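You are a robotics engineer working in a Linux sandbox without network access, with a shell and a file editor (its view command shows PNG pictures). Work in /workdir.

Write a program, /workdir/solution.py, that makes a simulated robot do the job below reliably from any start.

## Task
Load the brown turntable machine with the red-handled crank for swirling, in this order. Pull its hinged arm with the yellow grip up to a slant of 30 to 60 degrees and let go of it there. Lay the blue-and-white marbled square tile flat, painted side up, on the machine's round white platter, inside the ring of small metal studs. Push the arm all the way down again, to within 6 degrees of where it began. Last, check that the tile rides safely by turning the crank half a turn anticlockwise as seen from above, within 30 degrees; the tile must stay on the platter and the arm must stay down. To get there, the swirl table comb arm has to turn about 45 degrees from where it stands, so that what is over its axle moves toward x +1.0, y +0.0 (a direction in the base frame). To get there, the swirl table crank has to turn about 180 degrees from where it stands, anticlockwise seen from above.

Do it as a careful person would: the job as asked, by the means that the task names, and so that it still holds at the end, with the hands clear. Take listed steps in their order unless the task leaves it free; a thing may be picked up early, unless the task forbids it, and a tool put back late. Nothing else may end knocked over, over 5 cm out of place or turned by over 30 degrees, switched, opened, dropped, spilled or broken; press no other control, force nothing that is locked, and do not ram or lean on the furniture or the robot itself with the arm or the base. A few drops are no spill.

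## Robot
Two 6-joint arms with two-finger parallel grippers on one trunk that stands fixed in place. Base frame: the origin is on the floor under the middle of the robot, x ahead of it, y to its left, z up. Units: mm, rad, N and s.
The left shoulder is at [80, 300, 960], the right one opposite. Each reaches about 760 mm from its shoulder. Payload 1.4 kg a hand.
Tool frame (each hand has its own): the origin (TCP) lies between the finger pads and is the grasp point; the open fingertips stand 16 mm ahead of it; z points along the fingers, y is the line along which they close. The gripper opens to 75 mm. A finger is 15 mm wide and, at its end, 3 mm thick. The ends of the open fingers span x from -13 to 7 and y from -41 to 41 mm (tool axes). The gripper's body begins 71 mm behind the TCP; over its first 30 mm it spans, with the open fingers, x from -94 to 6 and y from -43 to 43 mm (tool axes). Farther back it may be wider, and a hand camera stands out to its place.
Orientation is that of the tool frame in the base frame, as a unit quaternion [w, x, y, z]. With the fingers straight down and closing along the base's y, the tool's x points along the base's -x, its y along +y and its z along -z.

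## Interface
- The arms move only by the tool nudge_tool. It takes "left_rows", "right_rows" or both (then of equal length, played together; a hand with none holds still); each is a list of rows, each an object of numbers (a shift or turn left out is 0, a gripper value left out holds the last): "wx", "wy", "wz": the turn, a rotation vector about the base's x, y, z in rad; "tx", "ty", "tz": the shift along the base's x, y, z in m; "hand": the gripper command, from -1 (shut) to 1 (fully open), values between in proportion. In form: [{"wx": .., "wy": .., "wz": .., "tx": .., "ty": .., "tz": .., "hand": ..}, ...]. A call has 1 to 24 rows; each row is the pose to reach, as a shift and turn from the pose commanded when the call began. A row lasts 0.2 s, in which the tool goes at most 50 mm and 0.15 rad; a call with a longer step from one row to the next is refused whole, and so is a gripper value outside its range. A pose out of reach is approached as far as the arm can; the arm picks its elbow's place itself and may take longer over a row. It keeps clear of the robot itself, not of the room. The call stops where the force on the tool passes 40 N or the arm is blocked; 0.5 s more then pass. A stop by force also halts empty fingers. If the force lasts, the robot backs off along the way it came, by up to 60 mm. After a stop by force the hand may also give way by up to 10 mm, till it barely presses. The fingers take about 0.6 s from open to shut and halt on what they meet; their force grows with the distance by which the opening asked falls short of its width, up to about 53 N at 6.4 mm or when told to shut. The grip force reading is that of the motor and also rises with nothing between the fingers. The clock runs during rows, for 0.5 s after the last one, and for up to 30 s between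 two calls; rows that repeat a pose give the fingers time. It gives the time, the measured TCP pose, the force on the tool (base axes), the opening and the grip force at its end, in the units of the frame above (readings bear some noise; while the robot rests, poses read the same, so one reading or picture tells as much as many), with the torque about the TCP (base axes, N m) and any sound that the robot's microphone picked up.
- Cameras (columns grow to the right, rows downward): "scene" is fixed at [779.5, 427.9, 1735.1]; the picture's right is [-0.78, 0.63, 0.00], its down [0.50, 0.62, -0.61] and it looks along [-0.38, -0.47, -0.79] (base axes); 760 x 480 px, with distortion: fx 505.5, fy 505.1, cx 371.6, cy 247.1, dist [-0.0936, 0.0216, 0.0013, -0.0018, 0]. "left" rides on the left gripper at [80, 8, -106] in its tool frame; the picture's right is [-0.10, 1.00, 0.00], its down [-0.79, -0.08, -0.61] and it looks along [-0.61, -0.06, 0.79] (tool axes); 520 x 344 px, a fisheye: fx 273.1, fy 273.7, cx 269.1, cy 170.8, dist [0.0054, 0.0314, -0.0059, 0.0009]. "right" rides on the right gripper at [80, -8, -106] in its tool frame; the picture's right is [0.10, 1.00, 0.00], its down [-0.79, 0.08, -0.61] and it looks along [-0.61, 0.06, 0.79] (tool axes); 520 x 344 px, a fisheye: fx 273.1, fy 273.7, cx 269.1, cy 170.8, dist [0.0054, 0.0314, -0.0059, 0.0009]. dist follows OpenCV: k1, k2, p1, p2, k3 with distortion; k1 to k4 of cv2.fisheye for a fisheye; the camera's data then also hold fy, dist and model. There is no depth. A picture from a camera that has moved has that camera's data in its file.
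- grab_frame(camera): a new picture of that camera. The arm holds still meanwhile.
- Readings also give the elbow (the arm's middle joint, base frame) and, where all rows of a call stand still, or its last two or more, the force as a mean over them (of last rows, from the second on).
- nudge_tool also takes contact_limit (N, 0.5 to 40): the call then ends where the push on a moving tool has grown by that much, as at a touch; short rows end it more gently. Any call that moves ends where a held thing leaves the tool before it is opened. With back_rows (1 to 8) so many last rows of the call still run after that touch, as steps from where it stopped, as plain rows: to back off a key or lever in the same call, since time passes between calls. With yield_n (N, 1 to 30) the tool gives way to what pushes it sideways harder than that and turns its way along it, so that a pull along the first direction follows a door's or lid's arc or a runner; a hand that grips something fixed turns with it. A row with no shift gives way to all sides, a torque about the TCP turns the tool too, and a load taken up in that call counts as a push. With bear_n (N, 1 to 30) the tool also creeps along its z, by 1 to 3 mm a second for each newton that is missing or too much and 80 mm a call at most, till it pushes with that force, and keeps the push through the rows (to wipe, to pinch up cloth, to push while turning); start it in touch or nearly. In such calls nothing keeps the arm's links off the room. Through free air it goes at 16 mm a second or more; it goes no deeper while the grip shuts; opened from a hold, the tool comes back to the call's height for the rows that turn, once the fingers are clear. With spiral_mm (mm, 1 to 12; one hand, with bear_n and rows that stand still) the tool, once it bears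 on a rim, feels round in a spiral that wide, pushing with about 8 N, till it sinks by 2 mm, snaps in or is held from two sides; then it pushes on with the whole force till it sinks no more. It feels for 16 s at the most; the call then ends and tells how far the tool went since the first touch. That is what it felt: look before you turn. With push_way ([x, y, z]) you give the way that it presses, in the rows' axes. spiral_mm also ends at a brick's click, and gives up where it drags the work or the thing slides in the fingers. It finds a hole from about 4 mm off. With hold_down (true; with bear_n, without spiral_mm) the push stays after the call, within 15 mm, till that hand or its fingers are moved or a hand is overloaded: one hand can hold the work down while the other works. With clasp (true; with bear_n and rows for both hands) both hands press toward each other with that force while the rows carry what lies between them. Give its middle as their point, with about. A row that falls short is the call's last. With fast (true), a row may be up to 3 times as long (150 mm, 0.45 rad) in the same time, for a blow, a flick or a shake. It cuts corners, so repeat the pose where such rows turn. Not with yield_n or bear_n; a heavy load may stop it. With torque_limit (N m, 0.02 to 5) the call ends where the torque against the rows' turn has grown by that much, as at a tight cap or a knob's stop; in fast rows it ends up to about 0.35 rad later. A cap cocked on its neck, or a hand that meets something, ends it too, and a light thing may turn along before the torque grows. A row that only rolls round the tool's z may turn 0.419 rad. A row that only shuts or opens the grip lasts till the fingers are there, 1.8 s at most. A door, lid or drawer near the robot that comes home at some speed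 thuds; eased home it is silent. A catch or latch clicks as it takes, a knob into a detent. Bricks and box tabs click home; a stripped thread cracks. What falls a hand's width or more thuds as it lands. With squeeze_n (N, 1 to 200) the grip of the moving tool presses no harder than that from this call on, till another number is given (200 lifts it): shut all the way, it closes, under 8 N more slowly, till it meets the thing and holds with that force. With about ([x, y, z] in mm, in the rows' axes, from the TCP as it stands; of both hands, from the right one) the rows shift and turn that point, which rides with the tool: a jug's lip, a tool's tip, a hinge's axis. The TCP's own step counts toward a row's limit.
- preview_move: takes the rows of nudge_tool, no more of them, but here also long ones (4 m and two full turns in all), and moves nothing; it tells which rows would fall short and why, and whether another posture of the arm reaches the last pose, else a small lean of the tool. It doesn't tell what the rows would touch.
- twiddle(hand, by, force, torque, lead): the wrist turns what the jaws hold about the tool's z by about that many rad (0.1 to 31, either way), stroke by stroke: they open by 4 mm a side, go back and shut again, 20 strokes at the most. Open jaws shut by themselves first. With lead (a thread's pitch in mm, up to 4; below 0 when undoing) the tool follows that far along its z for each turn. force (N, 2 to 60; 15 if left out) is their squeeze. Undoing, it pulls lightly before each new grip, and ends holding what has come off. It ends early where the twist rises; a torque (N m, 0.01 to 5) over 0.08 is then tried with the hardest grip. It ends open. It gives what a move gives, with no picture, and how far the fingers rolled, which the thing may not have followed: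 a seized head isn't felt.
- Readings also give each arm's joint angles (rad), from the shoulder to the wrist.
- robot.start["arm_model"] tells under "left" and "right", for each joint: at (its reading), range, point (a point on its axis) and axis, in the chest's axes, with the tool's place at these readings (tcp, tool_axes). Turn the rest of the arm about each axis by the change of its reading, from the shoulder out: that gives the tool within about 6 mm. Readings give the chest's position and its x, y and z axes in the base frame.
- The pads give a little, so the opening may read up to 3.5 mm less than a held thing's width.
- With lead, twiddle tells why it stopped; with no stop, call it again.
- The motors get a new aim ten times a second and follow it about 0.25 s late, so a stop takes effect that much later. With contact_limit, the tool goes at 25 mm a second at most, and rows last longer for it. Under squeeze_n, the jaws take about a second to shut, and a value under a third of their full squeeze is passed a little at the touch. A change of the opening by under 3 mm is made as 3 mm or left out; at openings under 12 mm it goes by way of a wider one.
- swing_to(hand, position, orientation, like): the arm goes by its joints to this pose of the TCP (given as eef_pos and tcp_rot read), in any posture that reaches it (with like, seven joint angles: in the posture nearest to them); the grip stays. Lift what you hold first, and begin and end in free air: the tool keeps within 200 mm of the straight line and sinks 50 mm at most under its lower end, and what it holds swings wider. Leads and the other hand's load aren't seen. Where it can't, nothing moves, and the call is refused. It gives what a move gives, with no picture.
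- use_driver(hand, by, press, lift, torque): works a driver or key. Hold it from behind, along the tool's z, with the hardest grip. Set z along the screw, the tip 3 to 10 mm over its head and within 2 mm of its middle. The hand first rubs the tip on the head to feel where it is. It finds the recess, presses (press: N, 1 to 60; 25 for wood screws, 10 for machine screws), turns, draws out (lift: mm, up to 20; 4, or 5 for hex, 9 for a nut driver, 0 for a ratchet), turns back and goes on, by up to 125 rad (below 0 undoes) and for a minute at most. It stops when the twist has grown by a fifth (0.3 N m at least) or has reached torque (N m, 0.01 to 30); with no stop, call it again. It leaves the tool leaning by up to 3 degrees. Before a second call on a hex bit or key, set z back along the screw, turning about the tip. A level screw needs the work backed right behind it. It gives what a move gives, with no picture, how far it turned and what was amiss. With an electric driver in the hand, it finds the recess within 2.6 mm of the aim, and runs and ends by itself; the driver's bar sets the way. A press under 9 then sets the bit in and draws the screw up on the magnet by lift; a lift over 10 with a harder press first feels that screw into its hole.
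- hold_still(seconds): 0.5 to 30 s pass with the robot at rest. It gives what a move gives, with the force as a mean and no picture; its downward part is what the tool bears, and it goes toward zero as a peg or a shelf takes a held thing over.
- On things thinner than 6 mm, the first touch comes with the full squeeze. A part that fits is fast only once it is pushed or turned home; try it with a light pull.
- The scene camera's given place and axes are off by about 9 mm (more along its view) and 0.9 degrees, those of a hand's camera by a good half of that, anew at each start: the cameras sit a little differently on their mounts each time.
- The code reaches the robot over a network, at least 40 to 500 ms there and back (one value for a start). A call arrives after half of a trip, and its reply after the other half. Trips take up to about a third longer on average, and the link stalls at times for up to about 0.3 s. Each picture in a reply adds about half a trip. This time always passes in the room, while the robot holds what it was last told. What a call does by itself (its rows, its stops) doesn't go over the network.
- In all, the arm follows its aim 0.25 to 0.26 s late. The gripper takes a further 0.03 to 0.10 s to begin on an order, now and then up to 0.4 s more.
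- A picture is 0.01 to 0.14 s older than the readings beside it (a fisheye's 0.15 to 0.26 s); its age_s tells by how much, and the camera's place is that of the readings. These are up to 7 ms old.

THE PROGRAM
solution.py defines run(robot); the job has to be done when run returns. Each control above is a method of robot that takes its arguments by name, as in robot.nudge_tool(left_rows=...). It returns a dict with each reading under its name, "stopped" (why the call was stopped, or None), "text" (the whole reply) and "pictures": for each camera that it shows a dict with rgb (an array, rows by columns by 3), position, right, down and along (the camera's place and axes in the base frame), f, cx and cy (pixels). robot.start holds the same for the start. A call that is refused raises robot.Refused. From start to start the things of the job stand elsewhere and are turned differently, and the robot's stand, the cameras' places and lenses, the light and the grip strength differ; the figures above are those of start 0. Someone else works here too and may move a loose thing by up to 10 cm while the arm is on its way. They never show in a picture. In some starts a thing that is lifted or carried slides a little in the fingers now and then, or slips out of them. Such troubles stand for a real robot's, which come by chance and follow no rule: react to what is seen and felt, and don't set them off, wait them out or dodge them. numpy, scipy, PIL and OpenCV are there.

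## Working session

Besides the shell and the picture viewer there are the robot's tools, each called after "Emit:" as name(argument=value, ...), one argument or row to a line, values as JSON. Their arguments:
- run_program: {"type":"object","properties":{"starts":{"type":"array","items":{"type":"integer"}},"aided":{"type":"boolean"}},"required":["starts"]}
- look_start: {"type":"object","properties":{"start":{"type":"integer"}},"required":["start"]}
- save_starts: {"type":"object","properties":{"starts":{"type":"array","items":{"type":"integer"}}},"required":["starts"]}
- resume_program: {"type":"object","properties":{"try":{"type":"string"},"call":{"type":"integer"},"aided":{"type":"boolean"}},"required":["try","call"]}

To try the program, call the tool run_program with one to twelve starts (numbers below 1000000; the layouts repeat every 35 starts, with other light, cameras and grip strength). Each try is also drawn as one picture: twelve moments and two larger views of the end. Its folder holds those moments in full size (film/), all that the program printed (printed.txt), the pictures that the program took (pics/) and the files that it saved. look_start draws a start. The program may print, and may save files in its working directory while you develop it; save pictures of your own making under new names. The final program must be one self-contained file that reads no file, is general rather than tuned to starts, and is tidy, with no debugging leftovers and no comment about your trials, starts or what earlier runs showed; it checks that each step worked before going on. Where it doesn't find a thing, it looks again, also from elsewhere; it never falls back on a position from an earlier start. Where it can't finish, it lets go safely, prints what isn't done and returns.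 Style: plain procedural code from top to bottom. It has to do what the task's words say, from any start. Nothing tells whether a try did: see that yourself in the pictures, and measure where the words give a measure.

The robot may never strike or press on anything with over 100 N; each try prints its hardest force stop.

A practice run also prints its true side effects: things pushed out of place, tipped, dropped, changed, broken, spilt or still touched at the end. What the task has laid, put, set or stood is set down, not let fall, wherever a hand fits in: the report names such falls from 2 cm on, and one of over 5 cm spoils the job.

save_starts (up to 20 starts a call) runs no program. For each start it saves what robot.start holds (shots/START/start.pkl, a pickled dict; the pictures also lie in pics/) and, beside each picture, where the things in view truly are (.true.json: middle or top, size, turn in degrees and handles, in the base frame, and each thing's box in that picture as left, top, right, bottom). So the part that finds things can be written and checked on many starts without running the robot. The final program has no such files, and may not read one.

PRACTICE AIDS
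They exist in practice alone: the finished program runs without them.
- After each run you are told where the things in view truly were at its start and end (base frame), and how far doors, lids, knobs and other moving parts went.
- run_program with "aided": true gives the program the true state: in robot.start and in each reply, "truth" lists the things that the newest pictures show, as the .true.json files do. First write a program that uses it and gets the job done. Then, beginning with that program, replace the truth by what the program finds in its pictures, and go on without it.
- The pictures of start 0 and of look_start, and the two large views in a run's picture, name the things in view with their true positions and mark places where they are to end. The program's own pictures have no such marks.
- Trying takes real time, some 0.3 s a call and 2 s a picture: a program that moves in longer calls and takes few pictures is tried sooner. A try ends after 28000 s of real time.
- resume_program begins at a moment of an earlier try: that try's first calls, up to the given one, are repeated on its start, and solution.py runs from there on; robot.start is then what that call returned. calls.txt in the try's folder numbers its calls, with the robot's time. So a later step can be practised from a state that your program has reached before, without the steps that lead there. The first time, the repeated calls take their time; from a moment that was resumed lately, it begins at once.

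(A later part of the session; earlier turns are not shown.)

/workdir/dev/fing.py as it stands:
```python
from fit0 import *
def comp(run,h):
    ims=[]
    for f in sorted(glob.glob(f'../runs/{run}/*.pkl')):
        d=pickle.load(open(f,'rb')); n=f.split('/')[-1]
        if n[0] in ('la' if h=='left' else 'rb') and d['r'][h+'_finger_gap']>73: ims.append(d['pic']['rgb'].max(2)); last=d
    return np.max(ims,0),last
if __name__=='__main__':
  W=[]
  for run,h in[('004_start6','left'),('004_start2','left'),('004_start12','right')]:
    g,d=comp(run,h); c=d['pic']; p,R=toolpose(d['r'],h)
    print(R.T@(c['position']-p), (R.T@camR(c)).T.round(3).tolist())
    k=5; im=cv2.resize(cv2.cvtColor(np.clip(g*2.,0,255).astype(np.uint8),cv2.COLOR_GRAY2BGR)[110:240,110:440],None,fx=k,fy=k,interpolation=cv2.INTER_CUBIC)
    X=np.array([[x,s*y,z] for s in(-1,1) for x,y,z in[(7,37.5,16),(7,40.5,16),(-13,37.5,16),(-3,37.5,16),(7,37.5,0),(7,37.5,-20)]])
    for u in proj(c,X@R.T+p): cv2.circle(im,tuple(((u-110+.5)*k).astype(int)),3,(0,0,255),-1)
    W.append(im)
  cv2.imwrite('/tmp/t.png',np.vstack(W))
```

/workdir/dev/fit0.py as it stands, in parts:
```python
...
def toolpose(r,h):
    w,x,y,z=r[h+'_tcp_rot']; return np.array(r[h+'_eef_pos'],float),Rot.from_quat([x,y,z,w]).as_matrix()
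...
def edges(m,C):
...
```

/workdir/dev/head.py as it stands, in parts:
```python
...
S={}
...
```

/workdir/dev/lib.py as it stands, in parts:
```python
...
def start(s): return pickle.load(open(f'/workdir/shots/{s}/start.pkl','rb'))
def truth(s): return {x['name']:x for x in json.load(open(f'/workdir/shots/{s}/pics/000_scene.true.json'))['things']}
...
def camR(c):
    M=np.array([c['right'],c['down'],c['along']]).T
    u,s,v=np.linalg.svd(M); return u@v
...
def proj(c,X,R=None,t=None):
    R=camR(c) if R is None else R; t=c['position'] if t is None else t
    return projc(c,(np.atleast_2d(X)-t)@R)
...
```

View /tmp/t.png

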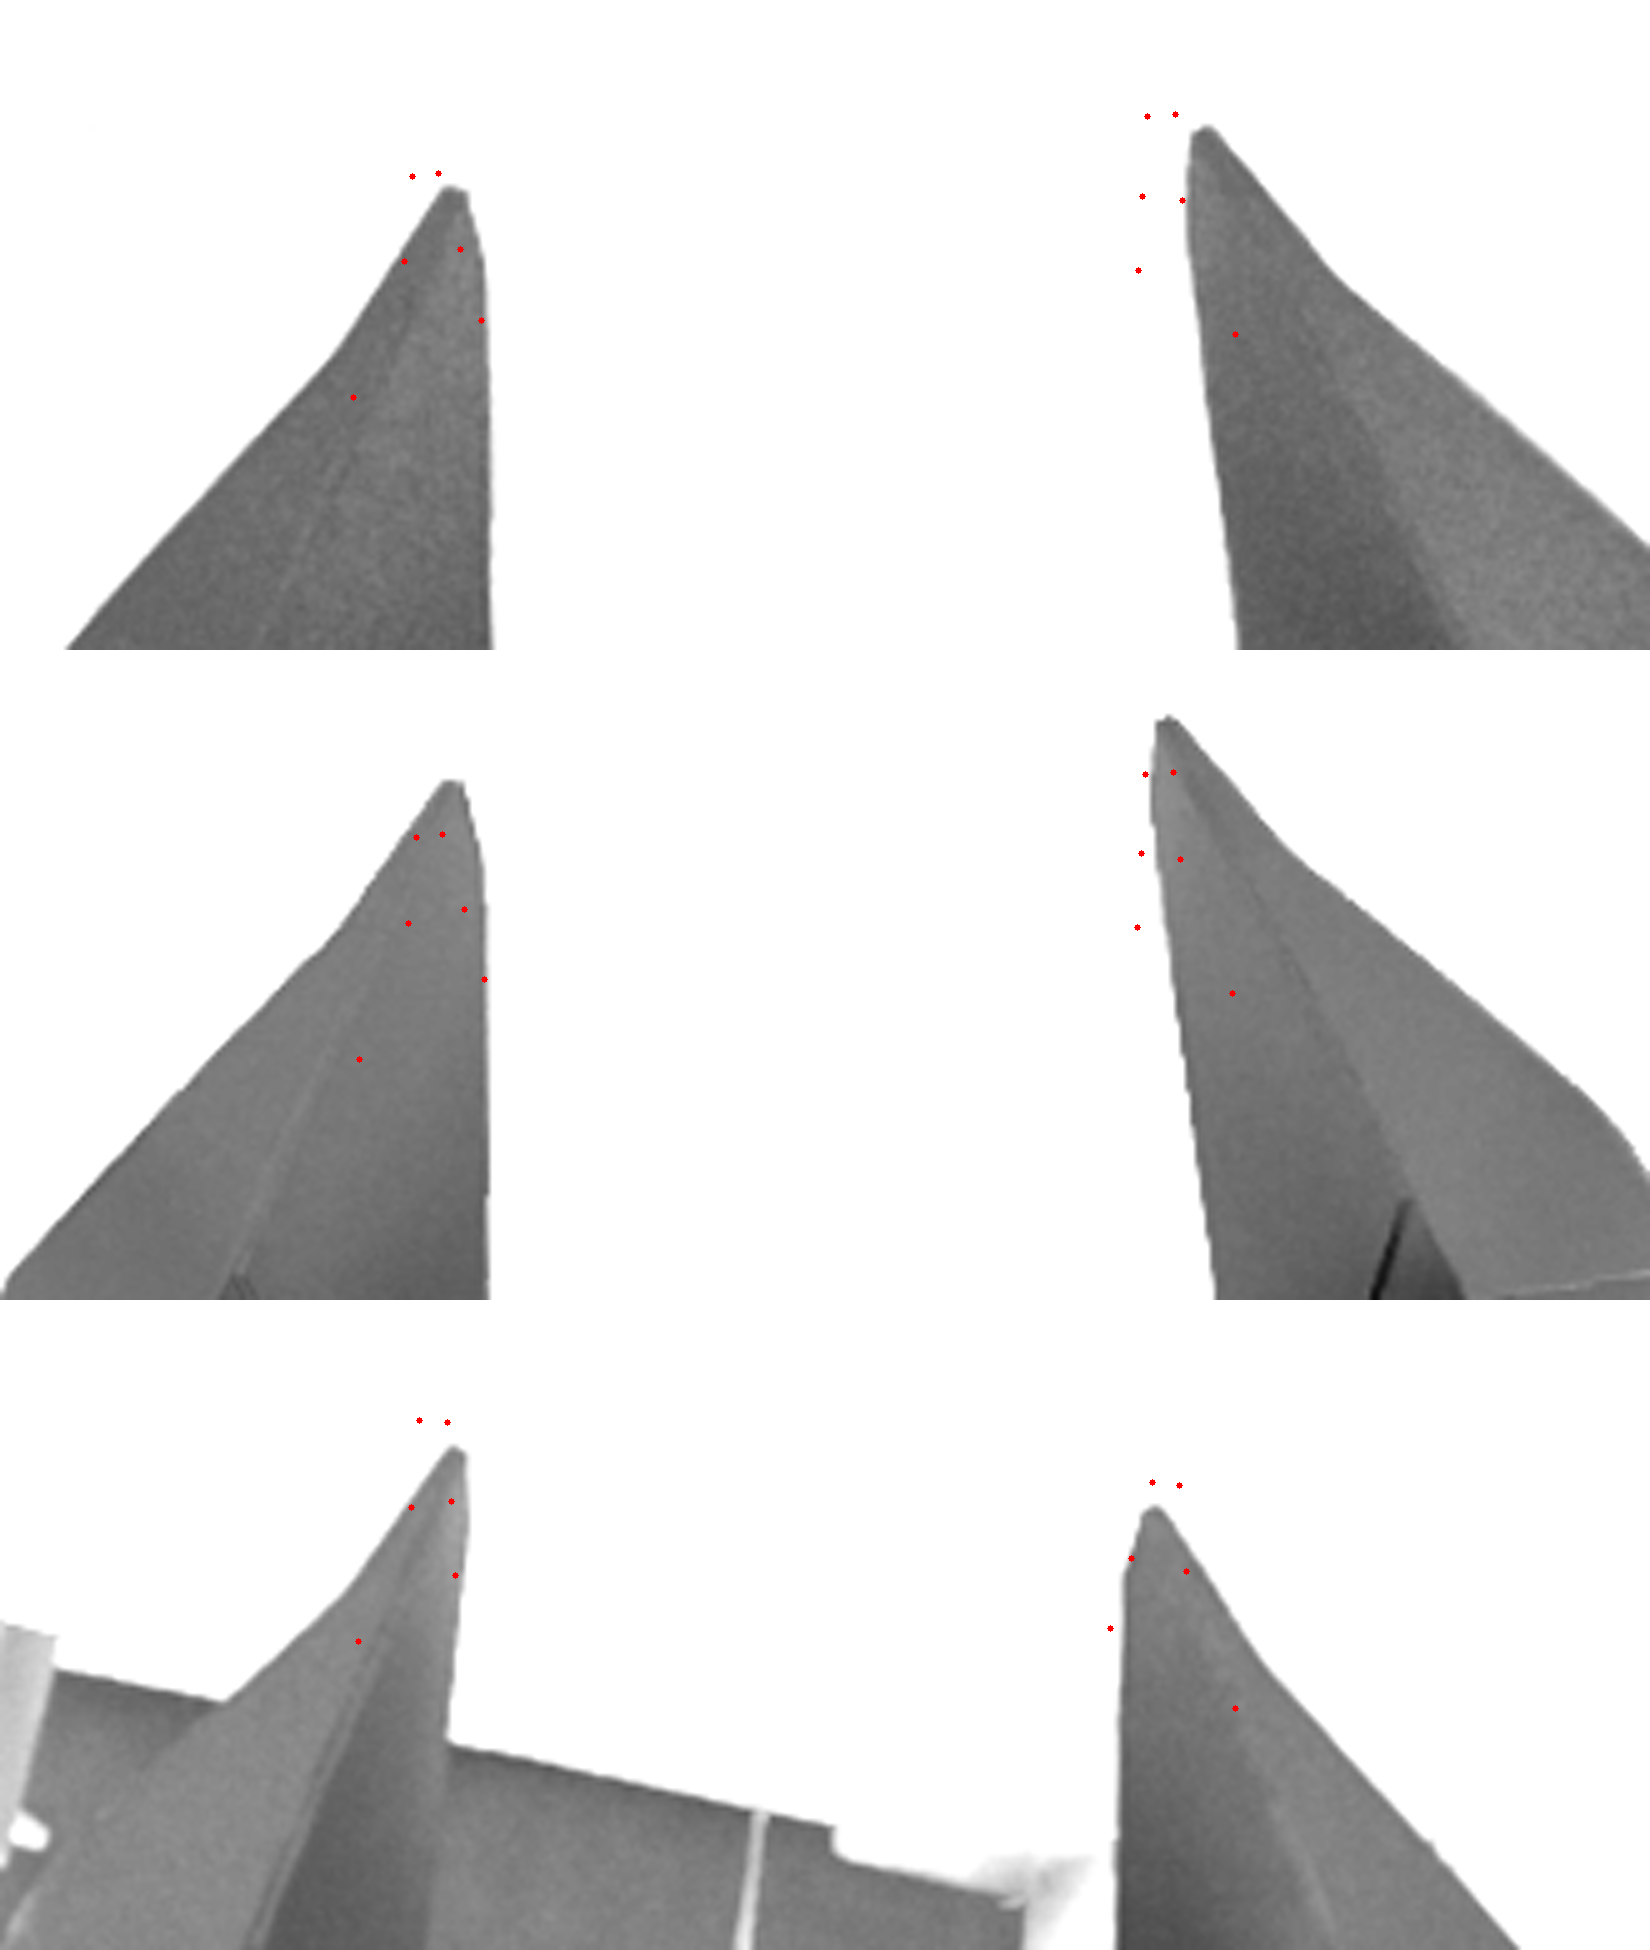

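```bash
cd /workdir/dev; cat > fing2.py <<'E'
from fing import *
def outline(m,g):
    # m: w0,w1,w2,zk,x0,x1,x2,zi,xt
    w0,w1,w2,zk,x0,x1,x2,zi,xt=m
    X=[];T=[];N=[]
    for s in(-1,1):
        o=[(xt,g+w0,16),(7,g+w1,zk),(7,g+w2,-45)]; i=[(x0,g,16),(x1,g,zi),(x2,g,-30)]
        for line,sg,ns in((o,1,(6,8)),(i,-1,(4,8))):
            for a,b,n in zip(line,line[1:],ns):
                t=np.linspace(.15,.9,n)[:,None]; a=np.array(a)*[1,s,1]; b=np.array(b)*[1,s,1]
                X+=list(a+(b-a)*t); T+=[(b-a)/np.linalg.norm(b-a)*sg*s]*n
        X+=[np.array([xt,s*(g+w0/2),16])]*2; T+=[np.array([0,1.,0])]*2
    return np.array(X),np.array(T)
def meas(c,G,X,T,R,C,L):
    u=proj(c,X,R,C); t=proj(c,X+T,R,C)-u; n=np.c_[t[:,1],-t[:,0]]; n/=np.linalg.norm(n,axis=1)[:,None]
    s=np.arange(-L-3,L+3.01,.5); pts=u[:,None]+s[None,:,None]*n[:,None]
    v=map_coordinates(G,[pts[...,1],pts[...,0]],order=1,mode='nearest')
    k=np.array([-1,-1,-1,-1,-1,-1,0,1,1,1,1,1,1])*np.exp(-np.arange(-6,7)**2/12)
    g=np.array([np.correlate(x,k,'valid') for x in v])/k[7:].sum()/(v[:,:-12]+20); j=g.argmax(1); ok=(g.max(1)>.3)&(j>0)&(j<g.shape[1]-1)
    return ok,u+s[6:-6][j][:,None]*n,n
I=[]
for s in range(35):
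    st=start(s)
    for h in('left','right'):
        c=st['pictures'][h]; p,R=toolpose(st,h); I.append(dict(n=f'{s}{h}',c=c,G=c['rgb'].max(2).astype(float),R=R.T@camR(c),C=R.T@(c['position']-p),g=st[h+'_finger_gap']/2,x=np.zeros(6)))
m=np.array([2.5,11,28,-10,-3,-9,-40,8,6.5])
def pose(d,x): return Rot.from_rotvec(x[3:]).as_matrix()@d['R'],d['C']+x[:3]
for it in range(4):
    for d in I:
        X,T=outline(m,d['g'])
        for L in([20,14,8,4,3] if it<2 else [3]):
            ok,q,n=meas(d['c'],d['G'],X,T,*pose(d,d['x']),L); sc=max(.6,L/5)
            def f(x):
                e=((proj(d['c'],X[ok],*pose(d,x))-q[ok])*n[ok]).sum(1); return np.r_[np.sign(e)*np.sqrt(np.log1p((e/sc)**2)),x[:3]/3,x[3:]/.005]
            d['x']=least_squares(f,d['x'],x_scale=[1]*3+[.005]*3).x
        d.update(ok=ok,q=q,nn=n,e=((proj(d['c'],X[ok],*pose(d,d['x']))-q[ok])*n[ok]).sum(1))
    def F(v):
        out=[]
        for k,d in enumerate(I):
            x=v[9+6*k:][:6]; e=((proj(d['c'],outline(v[:9],d['g'])[0][d['ok']],*pose(d,x))-d['q'][d['ok']])*d['nn'][d['ok']]).sum(1)
            out.append(np.r_[np.sign(e)*np.sqrt(np.log1p((e/.6)**2)),x[:3]/3,x[3:]/.005])
        return out
    v=np.r_[m,np.concatenate([d['x'] for d in I])]; nf=9
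    for gn in range(4):
        r=F(v); r0=np.concatenate(r); Jm=np.zeros((len(r0),len(v))); off=np.r_[0,np.cumsum([len(a) for a in r])]
        for i in range(nf): w=v.copy(); w[i]+=.01; Jm[:,i]=(np.concatenate(F(w))-r0)/.01
        for i in range(6):
            h=1e-5 if i>=3 else .01; w=v.copy(); w[nf+i::6]+=h; dd=(np.concatenate(F(w))-r0)/h
            for k in range(len(I)): Jm[off[k]:off[k+1],nf+6*k+i]=dd[off[k]:off[k+1]]
        v=v-.6*np.linalg.lstsq(np.vstack([Jm,np.eye(nf,len(v))*.5]),np.r_[r0,np.zeros(nf)],rcond=None)[0]
    m=v[:9]
    for k,d in enumerate(I): d['x']=v[9+6*k:][:6]
    xs=np.array([d['x'] for d in I]); print(m,xs.mean(0)*[1,1,1,57,57,57],xs.std(0)*[1,1,1,57,57,57])
print([(int((abs(d['e'])<1).sum())) for d in I], len(X))
print(xs[::2].mean(0),xs[1::2].mean(0)); print(np.array([d['C'] for d in I])[::2].std(0), np.array([d['C'] for d in I])[::2].mean(0))
print([ (d['c']['f'],d['c']['cx'],d['c']['cy']) for d in I[:6]])
E
time python3 fing2.py
```

```text
[  2.4    6.13  19.67 -12.29  -7.27  -8.71 -39.78  15.81   4.01] [-0.55 -0.27  0.68  0.01 -0.01  0.04] [3.91 2.79 5.3  0.18 0.11 0.13]
[  2.37   6.39  19.98 -12.35 -10.88  -9.78 -40.08  15.37   5.71] [-0.37 -0.31  0.55 -0.   -0.01  0.02] [4.03 2.81 5.55 0.19 0.16 0.15]
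[  2.18   6.32  19.98 -12.14 -13.26 -10.47 -40.04  15.05   5.98] [-0.43 -0.35  0.76 -0.02 -0.    0.01] [4.   2.79 5.52 0.18 0.17 0.15]
[  2.16   6.38  20.09 -12.05 -15.61 -10.92 -39.94  14.42   6.08] [-0.36 -0.35  0.82 -0.03  0.    0.02] [4.01 2.8  5.53 0.17 0.17 0.15]
[25, 20, 44, 45, 45, 39, 27, 33, 41, 41, 37, 49, 28, 28, 23, 36, 28, 25, 41, 39, 23, 26, 25, 34, 40, 45, 36, 21, 43, 39, 24, 36, 36, 42, 29, 25, 17, 26, 25, 28, 31, 26, 42, 43, 26, 34, 37, 42, 39, 45, 44, 42, 41, 41, 42, 42, 42, 41, 40, 40, 42, 38, 38, 42, 35, 40, 46, 43, 35, 43] 56
[-0.22 -0.68  0.1  -0.   -0.    0.  ] [-0.5  -0.01  1.53 -0.    0.    0.  ]
[0.57 0.58 0.28] [  79.52    7.85 -105.31]
[(273.1, 269.1, 170.8), (273.1, 269.1, 170.8), (273.1, 269.1, 170.8), (273.1, 269.1, 170.8), (273.1, 269.1, 170.8), (273.1, 269.1, 170.8)]
real	0m9.886s
user	0m12.096s
sys	0m0.264s
```

```bash
cd /workdir/dev; cat > part1.py <<'E'
"""Load the swirl table: raise the comb arm, lay the tile, lower the arm, turn the crank.

Everything is planned in the machine's frame (mm, degrees): the origin is the middle of the
platter's top, x points toward the comb arm's hinge and z up. The cameras are located in that
frame by fitting the machine's outline, which corrects the arms' own pose readings.
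"""
import cv2
import numpy as np
from scipy.ndimage import map_coordinates
from scipy.optimize import least_squares
from scipy.spatial.transform import Rotation

# The swirl table and the bench under it.
PLATTER_RADIUS, PLATTER_UNDERSIDE = 151.0, -12.0
STUD_RING = 120.0
CASE_LOW, CASE_HIGH = np.array([-169.5, -260.0, -40.0]), np.array([170.0, 160.0, -17.0])
BENCH_Z, BENCH_EDGE = -45.0, -220.0
COMB_HINGE, COMB_GRIP = np.array([180.0, 0.0, 51.0]), np.array([-188.0, 0.0, 26.0])
CRANK_AXLE, CRANK_GRIP = np.array([-100.0, -222.0, 29.0]), np.array([0.0, -45.0, 0.0])
TILE_SIDE, TILE_THICK = 100.0, 7.0

# The robot.
FULL_OPENING, TIP = 75.0, 16.0
SHOULDER = {"left": np.array([80.0, 300.0, 960.0]), "right": np.array([80.0, -300.0, 960.0])}
UP = np.array([0.0, 0.0, 1.0])


class Trouble(Exception):
    """A step cannot be finished."""


# ---------------------------------------------------------------- frames

def frame(rotation, position):
    pose = np.eye(4)
    pose[:3, :3], pose[:3, 3] = rotation, position
    return pose


def turn(axis, degrees):
    return Rotation.from_euler(axis, degrees, degrees=True).as_matrix()


def unit(vectors):
    return vectors / np.linalg.norm(vectors, axis=-1, keepdims=True)


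def carry(pose, points):
    return np.asarray(points, float) @ pose[:3, :3].T + pose[:3, 3]


def shifted(pose, shift):
    return frame(pose[:3, :3], pose[:3, 3] + shift)


def aim(position, heading, pitch, roll=0.0, point=(0.0, 0.0, 0.0)):
    """Tool pose that points `pitch` below the level and has its `point` at `position`."""
    rotation = turn("z", heading) @ turn("y", pitch + 90) @ turn("z", roll)
    return frame(rotation, np.asarray(position, float) - rotation @ point)


def bearing(vector):
    return np.degrees(np.arctan2(vector[1], vector[0]))


def wrapped(angle, period=360.0):
    return (angle + period / 2) % period - period / 2


# ---------------------------------------------------------------- pictures

def camera_pose(picture):
    axes = np.column_stack([picture["right"], picture["down"], picture["along"]])
    return frame(Rotation.from_matrix(axes).as_matrix(), picture["position"])


def project(picture, points):
    """Pixels of points that are given in the camera's frame."""
    x, y, z = np.moveaxis(points, -1, 0)
    k = picture["dist"]
    if picture["model"] == "fisheye":
        r = np.hypot(x, y) + 1e-9
        angle = np.arctan2(r, z)
        scale = angle * np.polyval([k[3], k[2], k[1], k[0], 1], angle ** 2) / r
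        u, v = x * scale, y * scale
    else:
        x, y = x / np.maximum(z, 1), y / np.maximum(z, 1)
        r2 = x * x + y * y
        scale = np.polyval([k[4], k[1], k[0], 1], r2)
        u = x * scale + 2 * k[2] * x * y + k[3] * (r2 + 2 * x * x)
        v = y * scale + 2 * k[3] * x * y + k[2] * (r2 + 2 * y * y)
    return np.stack([picture["f"] * u + picture["cx"], picture["fy"] * v + picture["cy"]], -1)


def rays(view, pixels):
    """Directions of pixels in the machine's frame."""
    lens = np.array([[view["f"], 0, view["cx"]], [0, view["fy"], view["cy"]], [0, 0, 1]])
    undistort = cv2.fisheye.undistortPoints if view["model"] == "fisheye" else cv2.undistortPoints
    flat = undistort(np.array(pixels, float).reshape(-1, 1, 2), lens, np.array(view["dist"], float))
    return unit(np.column_stack([flat[:, 0], np.ones(len(flat))])) @ view["eye"][:3, :3].T


def make_view(picture):
    """A picture with white-balanced maps of the colours that matter."""
    rgb = cv2.GaussianBlur(picture["rgb"].astype(np.float32), (0, 0), 0.8) + 4
    high, low = rgb.max(2), rgb.min(2)
    grey = (low > 70) & (high < 250) & (high < 1.45 * low)
    white = np.median(rgb[grey] / rgb[grey][:, 1:2], axis=0) if grey.sum() > 500 else np.ones(3)
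    level = np.median(rgb[grey][:, 1]) if grey.sum() > 500 else 150.0
    r, g, b = np.moveaxis(rgb / white / level, -1, 0)
    return dict(picture,
                brown=np.clip((g - b) / 0.3, 0, 1),
                blue=np.clip((b - r) / 0.45, 0, 1) * (b > 0.85 * g),
                yellow=(g > 2.0 * b) & (r > g) & (r < 1.5 * g) & (g - b > 0.2),
                red=(r > 2.0 * g) & (g > 0.85 * b) & (g < 1.6 * b) & (r - g > 0.25),
                clear=np.ones(r.shape, bool))


def sample(view, image, pixels):
    """Values of an image at pixels, and which of these the camera has a clear sight of."""
    height, width = image.shape
    u, v = np.moveaxis(np.rint(np.clip(pixels, -1, 1e4)).astype(int), -1, 0)
    inside = (u >= 2) & (u < width - 2) & (v >= 2) & (v < height - 2)
    u, v = u * inside, v * inside
    return image[v, u], inside & view["clear"][v, u]


def find_edges(view, image, pose, points, tangents, rising, reach):
    """For outline points, the strongest rise of the image within `reach` pixels across them."""
    pixels = project(view, carry(pose, points))
    along = project(view, carry(pose, points + tangents)) - pixels
    across = unit(along[:, ::-1] * [1, -1] + 1e-9)
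    across *= np.sign(((project(view, carry(pose, points + rising)) - pixels) * across).sum(1))[:, None]
    steps = np.arange(-reach - 3, reach + 3.1, 0.5)
    spots = pixels[:, None] + steps[:, None] * across[:, None]
    profiles = map_coordinates(image, [spots[..., 1], spots[..., 0]], order=1, mode="nearest")
    kernel = np.sign(np.arange(-6, 7)) * np.exp(-np.arange(-6, 7) ** 2 / 14)
    rise = np.lib.stride_tricks.sliding_window_view(profiles, 13, axis=1) @ kernel / kernel[7:].sum()
    rise *= sample(view, image, spots[:, 6:-6])[1]
    best = rise.max(1, keepdims=True)
    peak = rise.argmax(1)[:, None]
    weight = np.maximum(rise - 0.7 * best, 0) * (abs(np.arange(rise.shape[1]) - peak) <= 3) + 1e-9
    offset = weight @ steps[6:-6] / weight.sum(1)
    seen = sample(view, image, pixels)[1] & (carry(pose, points)[:, 2] > 20)
    found = seen & (best[:, 0] > 0.15) & (abs(offset) < reach - 0.5)
    return seen, found, pixels + offset[:, None] * across, across


def fit_outline(view, image, outline, guess, centre, spread, reaches):
    """Refine a thing's pose in the camera's frame till its outline lies on the image's edges.

    `spread` is how far it may turn about `centre` (rad) and shift (mm). Gives the pose, the
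    number of outline points that agree and their share of those in sight.
    """
    def posed(change):
        rotation = Rotation.from_rotvec(change[:3] * spread[:3]).as_matrix()
        return guess @ frame(rotation, centre - rotation @ centre + change[3:] * spread[3:])

    def misses(change):
        return ((project(view, carry(posed(change), points[found])) - edge[found]) * across[found]).sum(1)

    def cost(change):
        miss = misses(change) / max(0.7, reach / 6)
        return np.concatenate([0.7 * np.sign(miss) * np.sqrt(np.log1p(miss ** 2)), change])

    spread, change = np.array(spread, float), np.zeros(6)
    for reach in reaches:
        points, tangents, rising = outline(np.linalg.inv(posed(change))[:3, 3])
        seen, found, edge, across = find_edges(view, image, posed(change), points, tangents, rising, reach)
        change = least_squares(cost, change, max_nfev=25).x
    agree = int((abs(misses(change)) < 1.5).sum())
    return posed(change), agree, agree / max(seen.sum(), 1)


def box_outline(low, high, eye, count):
    """Outline of a box seen from above: points, their tangents and inward directions."""
    points, inward = [], []
    for axis in (0, 1):
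        for side, sign in ((low, 1), (high, -1)):
            line = np.linspace(low, high, count + 2)[1:-1]
            line[:, axis] = side[axis]
            line[:, 2] = low[2] if sign * (eye[axis] - side[axis]) < 0 else high[2]
            points.append(line)
            inward.append(np.tile(sign * np.eye(3)[axis], (count, 1)))
    return np.vstack(points), np.cross(np.vstack(inward), UP), np.vstack(inward)


def machine_outline(eye):
    """Borders of the brown case: its own and the platter's rim."""
    angles = np.radians(np.arange(0, 360, 4))
    outward = np.column_stack([np.cos(angles), np.sin(angles), 0 * angles])
    rim = outward * PLATTER_RADIUS + np.outer(outward @ eye > PLATTER_RADIUS, UP) * PLATTER_UNDERSIDE
    case = box_outline(CASE_LOW, CASE_HIGH, eye, 32)
    return [np.vstack(pair) for pair in zip(case, (rim, np.cross(outward, UP), outward))]


def tile_outline(eye):
    half = np.array([TILE_SIDE, TILE_SIDE, TILE_THICK]) / 2
    return box_outline(-half, half, eye, 16)


def finger_outline(_eye):
    """Outline of the open fingers near their tips, in the tool's frame."""
    lines = [((6, 2.2, 16), (7, 6.4, -12), (0, 1, 0)), ((7, 6.4, -12), (7, 20, -45), (0, 1, 0)),
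             ((-11, 0, 14), (-40, 0, -30), (0, -1, 0)), ((6, 0.6, 16), (6, 1.6, 16), (0, 0, 1))]
    points, tangents, outward = [], [], []
    for mirror in ([1, 1, 1], [1, -1, 1]):
        for first, last, out in lines:
            line = (np.linspace(first, last, 9)[1:-1] + [0, FULL_OPENING / 2, 0]) * mirror
            points.append(line)
            tangents.append(np.tile(unit(line[-1] - line[0]), (7, 1)))
            outward.append(np.tile(np.multiply(out, mirror), (7, 1)))
    return np.vstack(points), np.vstack(tangents), np.vstack(outward)


def clear_of_fingers(view, mount, opening):
    """Mask of the pixels that the hand's own fingers and body don't hide."""
    hidden = np.zeros(view["clear"].shape, np.uint8)
    finger = np.array([[7, 0, 16], [7, 3, 16], [-12, 0, 16], [7, 35, -64], [-70, 0, -60], [-20, 35, -75]])
    body = np.array([[7, y, z] for y in (-75, -35, 0, 35, 75) for z in (-64, -100)])
    finger = finger + [0, opening / 2, 0]
    for part in (finger, finger * [1, -1, 1], body):
        corners = project(view, carry(np.linalg.inv(mount), part)).astype(np.int32)
        cv2.fillConvexPoly(hidden, cv2.convexHull(corners), 1)
    return cv2.dilate(hidden, np.ones((11, 11), np.uint8)) == 0


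def best_machine_pose(view, poses):
    """Of many poses of the machine in the camera's frame, the one that best explains the brown."""
    x, y = [grid.ravel() for grid in np.meshgrid(np.arange(-192, 200, 32), np.arange(-280, 200, 33))]
    on_platter = np.hypot(x, y) < PLATTER_RADIUS
    on_case = (x > CASE_LOW[0]) & (x < CASE_HIGH[0]) & (y > CASE_LOW[1]) & (y < CASE_HIGH[1])
    points = np.column_stack([x, y, np.where(on_platter, 0, np.where(on_case, CASE_HIGH[2], BENCH_Z))])
    sign = np.where(on_case & ~on_platter, 1.0, -0.7)
    brown = cv2.GaussianBlur(view["brown"], (0, 0), 3)
    scores = []
    for part in np.array_split(poses, len(poses) // 2000 + 1):
        placed = points @ part[:, :3, :3].transpose(0, 2, 1) + part[:, None, :3, 3]
        values, seen = sample(view, brown, project(view, placed))
        scores.append(((values - 0.25) * seen) @ sign)
    return poses[np.concatenate(scores).argmax()]


def find_machine(view):
    """Search the scene picture for the machine; gives its pose in the base frame or None."""
    camera = camera_pose(view)
    stands = [frame(turn("z", yaw), (0, 0, z)) for yaw in range(-45, 46, 15) for z in range(825, 1026, 50)]
    spots = [frame(np.eye(3), (x, y, 0)) for x in range(400, 801, 20) for y in range(-400, 401, 20)]
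    poses = np.linalg.inv(camera) @ (np.array(spots)[:, None] @ np.array(stands)).reshape(-1, 4, 4)
    pose, agree, share = fit_outline(view, view["brown"], machine_outline, best_machine_pose(view, poses),
                                     np.zeros(3), [0.02, 0.02, 0.2, 40, 40, 40], (16, 12, 8, 5, 3, 3))
    if agree < 70 or share < 0.4:
        return None
    view["eye"] = np.linalg.inv(pose)
    machine = camera @ pose
    return frame(turn("z", bearing(machine[:3, 0])), machine[:3, 3])


def find_tile(view):
    """The tile's pose in the machine's frame, with its x axis nearest to the machine's, or None."""
    mask = cv2.morphologyEx(((view["blue"] > 0.35) & view["clear"]).astype(np.uint8),
                            cv2.MORPH_OPEN, np.ones((5, 5), np.uint8))
    blobs = sorted(cv2.findContours(mask, cv2.RETR_EXTERNAL, cv2.CHAIN_APPROX_NONE)[0], key=cv2.contourArea)
    eye, best, best_agree = view["eye"][:3, 3], None, 27
    for blob in blobs[-3:]:
        directions = rays(view, blob)
        if directions[:, 2].max() > -0.1:
            continue
        for height in (BENCH_Z + 7, CASE_HIGH[2] + 4, 4):
            border = eye + directions * ((height - eye[2]) / directions[:, 2:])
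            middle, size, yaw = cv2.minAreaRect(border[:, :2].astype(np.float32))
            if min(size) < 35 or not 70 < max(size) < 150 or np.hypot(*middle) > 550:
                continue
            guess = np.linalg.inv(view["eye"]) @ frame(turn("z", wrapped(yaw, 90)), (*middle, height))
            pose, agree, share = fit_outline(view, view["blue"], tile_outline, guess, np.zeros(3),
                                             [0.08, 0.08, 0.3, 30, 30, 6], (24, 16, 10, 6, 4, 3))
            if agree > best_agree and share > 0.6:
                best, best_agree = view["eye"] @ pose, agree + 2
    return best


def comb_grip(angle):
    return COMB_HINGE + turn("y", angle) @ COMB_GRIP


def crank_grip(angle):
    return CRANK_AXLE + turn("z", angle) @ CRANK_GRIP


def find_grip(view, colour, place, angles, tolerance=16.0):
    """The angle at which a coloured grip stands, and how far off that place it is seen, or None."""
    mask = cv2.morphologyEx(view[colour].astype(np.uint8), cv2.MORPH_OPEN, np.ones((3, 3), np.uint8))
    _, _, stats, middles = cv2.connectedComponentsWithStats(mask)
    sights = np.array([place(angle) for angle in angles]) - view["eye"][:3, 3]
    best, best_area = None, 0
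    for area, middle in zip(stats[1:, cv2.CC_STAT_AREA], middles[1:]):
        ray = rays(view, middle)[0]
        misses = np.outer(sights @ ray, ray) - sights
        nearest = np.linalg.norm(misses, axis=1).argmin()
        true_area = area * (sights[nearest] @ ray / view["f"]) ** 2
        if max(best_area, 300) < true_area < 1200 and np.linalg.norm(misses[nearest]) < tolerance:
            best, best_area = (float(angles[nearest]), misses[nearest]), true_area
    return best
E
cat > t_scene.py <<'E'
import time,sys
from lib import start,truth,np
import part1 as S
E=[]
for s in range(35):
    st=start(s); v=S.make_view(st['pictures']['scene']); t=time.time(); M=S.find_machine(v); T=truth(s)
    P=np.array(T['swirl table platter top']['top'])
    if M is None: print(s,'none'); continue
    tile=S.find_tile(v); y=S.find_grip(v,'yellow',S.comb_grip,np.arange(-5,96,.5)); r=S.find_grip(v,'red',S.crank_grip,np.arange(-90,270,1))
    print(s,M[:3,3]-P,'%.1f'%S.bearing(M[:3,0]),'tile',None if tile is None else (tile[:3,3]+P-T['ceramic tile']['centre']).round(1),'Y',y and (y[0],y[1].round(1).tolist()),'R',r and (r[0],r[1].round(1).tolist()),'%.1fs'%(time.time()-t))
E
python3 t_scene.py
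```

```text
0 [-29.27   2.28  -1.7 ] -0.9 tile [-3.4 -3.4 -9.4] Y None R (2.0, [-0.4, 2.4, -1.8]) 0.4s
1 [-15.31  -2.12   0.8 ] 0.2 tile None Y (-2.0, [1.6, -0.4, -0.3]) R (2.0, [-0.3, 1.8, -2.2]) 0.3s
2 [-7.72  7.72  8.08] 0.9 tile [ 6.  16.3 -2.6] Y (-1.0, [2.0, 0.0, 0.1]) R (1.0, [0.3, -1.2, -0.8]) 0.4s
3 [-13.38  14.06   3.5 ] -0.4 tile [-6.3 26.9 -9.1] Y (-1.5, [3.7, 0.8, -0.9]) R (6.0, [0.0, -3.3, -2.2]) 0.4s
4 [-20.17   6.79  18.52] 0.0 tile [1.9 2.8 4.1] Y None R (4.0, [-0.4, 1.8, -1.2]) 0.3s
5 [ 2.36  4.91 -7.25] -0.2 tile [-3.8 17.9 -8. ] Y (-2.5, [2.9, 1.1, -0.3]) R (2.0, [0.1, -0.5, -0.2]) 0.4s
6 [ -3.68  -7.13 -13.5 ] 0.6 tile [-1.7 -8.8 -4.3] Y None R (3.0, [0.1, 1.4, -1.1]) 0.5s
7 [-4.49  3.37  2.97] -0.3 tile [-0.5  0.  -0. ] Y (-1.0, [-0.4, -0.1, -0.2]) R (-2.0, [0.1, 1.4, -1.7]) 0.4s
8 [ -0.96   3.83 -15.  ] 0.6 tile None Y (-1.0, [0.9, 0.2, 0.1]) R (0.0, [-0.2, 1.4, -2.0]) 0.3s
9 [17.61 10.28 10.66] 0.4 tile None Y (-1.5, [0.7, -0.4, 0.2]) R (1.0, [0.2, 1.4, -2.1]) 0.4s
10 [ 9.35 -6.26 -6.06] 0.4 tile [ -2.2 -10.1  -2.9] Y (-2.5, [1.5, -0.3, -0.3]) R (3.0, [-0.3, 2.5, -2.4]) 0.4s
11 [ 4.72 14.74  9.19] 0.1 tile [ 0.2  6.8 -2. ] Y (-1.0, [-0.2, -0.3, 0.0]) R (-2.0, [0.1, 0.8, -0.7]) 0.4s
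12 [-5.22 -7.37 -3.53] 1.0 tile None Y (-1.5, [1.6, -0.4, -0.2]) R (1.0, [-0.0, 2.1, -2.4]) 0.4s
13 [-2.75 -8.27  3.66] -0.4 tile [-5.3 19.7 -9.3] Y (-2.5, [2.7, 0.7, -0.5]) R (2.0, [0.1, -0.4, -0.2]) 0.4s
14 [-15.31 -10.93   5.3 ] -0.2 tile None Y (-1.0, [0.9, 0.1, -0.2]) R (0.0, [0.3, 1.3, -2.1]) 0.3s
15 [-4.    9.54 -5.4 ] 0.4 tile [-0.1  9.7  1.6] Y (-1.0, [1.9, -0.0, -0.0]) R (1.0, [0.4, -0.9, -0.5]) 0.3s
16 [ 23.71  -1.78 -11.49] -0.1 tile [-6.1 19.4 -9.4] Y (-3.0, [1.1, 0.8, 0.1]) R (2.0, [0.1, -0.7, -0.3]) 0.4s
17 [ -4.64  17.67 -12.4 ] -0.8 tile [-4.4  6.4 -3.5] Y (-2.0, [3.7, 2.0, -0.0]) R (4.0, [0.1, -1.2, -0.7]) 0.4s
18 [ 24.11  -2.01 -19.04] 0.6 tile None Y (-1.0, [0.6, 0.4, -0.4]) R (1.0, [-0.2, 1.4, -1.8]) 0.4s
19 [-6.68 -2.    3.  ] 0.5 tile [-3.4  5.6 -8.3] Y (1.5, [2.9, 2.6, -0.5]) R (0.0, [0.0, 0.9, -0.1]) 0.4s
20 [-11.66   7.98  11.48] -0.0 tile [ -4.1 -11.   -9.2] Y (-2.0, [1.3, -0.6, 0.1]) R (2.0, [-0.4, 1.9, -1.7]) 0.4s
21 [ -1.32 -13.81   9.46] -0.8 tile None Y (-1.5, [1.4, -0.7, 0.2]) R (2.0, [-0.1, 2.3, -2.7]) 0.3s
22 [ 14.46 -27.95   7.3 ] -0.3 tile [0.2 0.4 0.9] Y (-1.0, [0.3, 0.4, -0.3]) R (-1.0, [0.3, 1.3, -1.6]) 0.4s
23 [ 19.92 -18.02  10.42] 0.5 tile None Y (-1.0, [1.0, 0.7, -0.4]) R (0.0, [0.3, 2.4, -2.4]) 0.4s
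24 [ 9.44 -1.99  4.12] -0.2 tile [1.6 2.  5. ] Y None R (4.0, [-0.4, 2.0, -1.1]) 0.4s
25 [ -6.31 -19.31  12.2 ] 0.2 tile [-3.8 -8.3 -9.6] Y (-2.5, [0.4, -0.2, 0.1]) R (1.0, [0.1, 1.2, -1.2]) 0.4s
26 [ 14.76 -15.5   -2.12] -0.0 tile None Y (-1.0, [0.5, 0.4, -0.3]) R (1.0, [-0.4, 1.6, -1.7]) 0.4s
27 [ 4.01 13.52  9.91] 0.5 tile [-3.7 14.5 -9.2] Y (-2.5, [0.9, 0.4, -0.1]) R (1.0, [-0.2, 1.6, 0.4]) 0.4s
28 [-0.61 -8.7  10.18] -0.1 tile None Y (-1.5, [0.9, -0.3, 0.0]) R (1.0, [0.0, 1.8, -2.2]) 0.4s
29 [ 6.75 -0.8  10.37] -0.4 tile [-5.5 17.  -9.7] Y (-3.0, [2.3, 1.4, -0.0]) R (3.0, [-0.3, 0.1, 0.2]) 0.4s
30 [5.25 6.16 8.23] 0.5 tile None Y (-1.0, [0.7, 0.2, -0.3]) R (1.0, [-0.3, 1.3, -1.8]) 0.4s
31 [  4.06   5.53 -21.55] -0.2 tile None Y (-1.0, [-0.3, 0.1, -0.3]) R (-3.0, [0.2, 1.6, -1.3]) 0.4s
32 [  6.51 -12.87 -18.35] -0.3 tile None Y (-1.0, [0.0, 0.2, -0.2]) R (-2.0, [0.1, 1.5, -1.9]) 0.4s
33 [ 1.41 12.21 -1.95] 0.2 tile None Y (-1.5, [0.9, -0.4, 0.2]) R (1.0, [-0.1, 1.3, -1.8]) 0.4s
34 [ 12.44  -4.86 -15.59] -0.4 tile [-1.5 10.8 -4.6] Y (-1.5, [2.1, 0.6, -0.1]) R (2.0, [-0.1, -1.5, -0.6]) 0.4s
```

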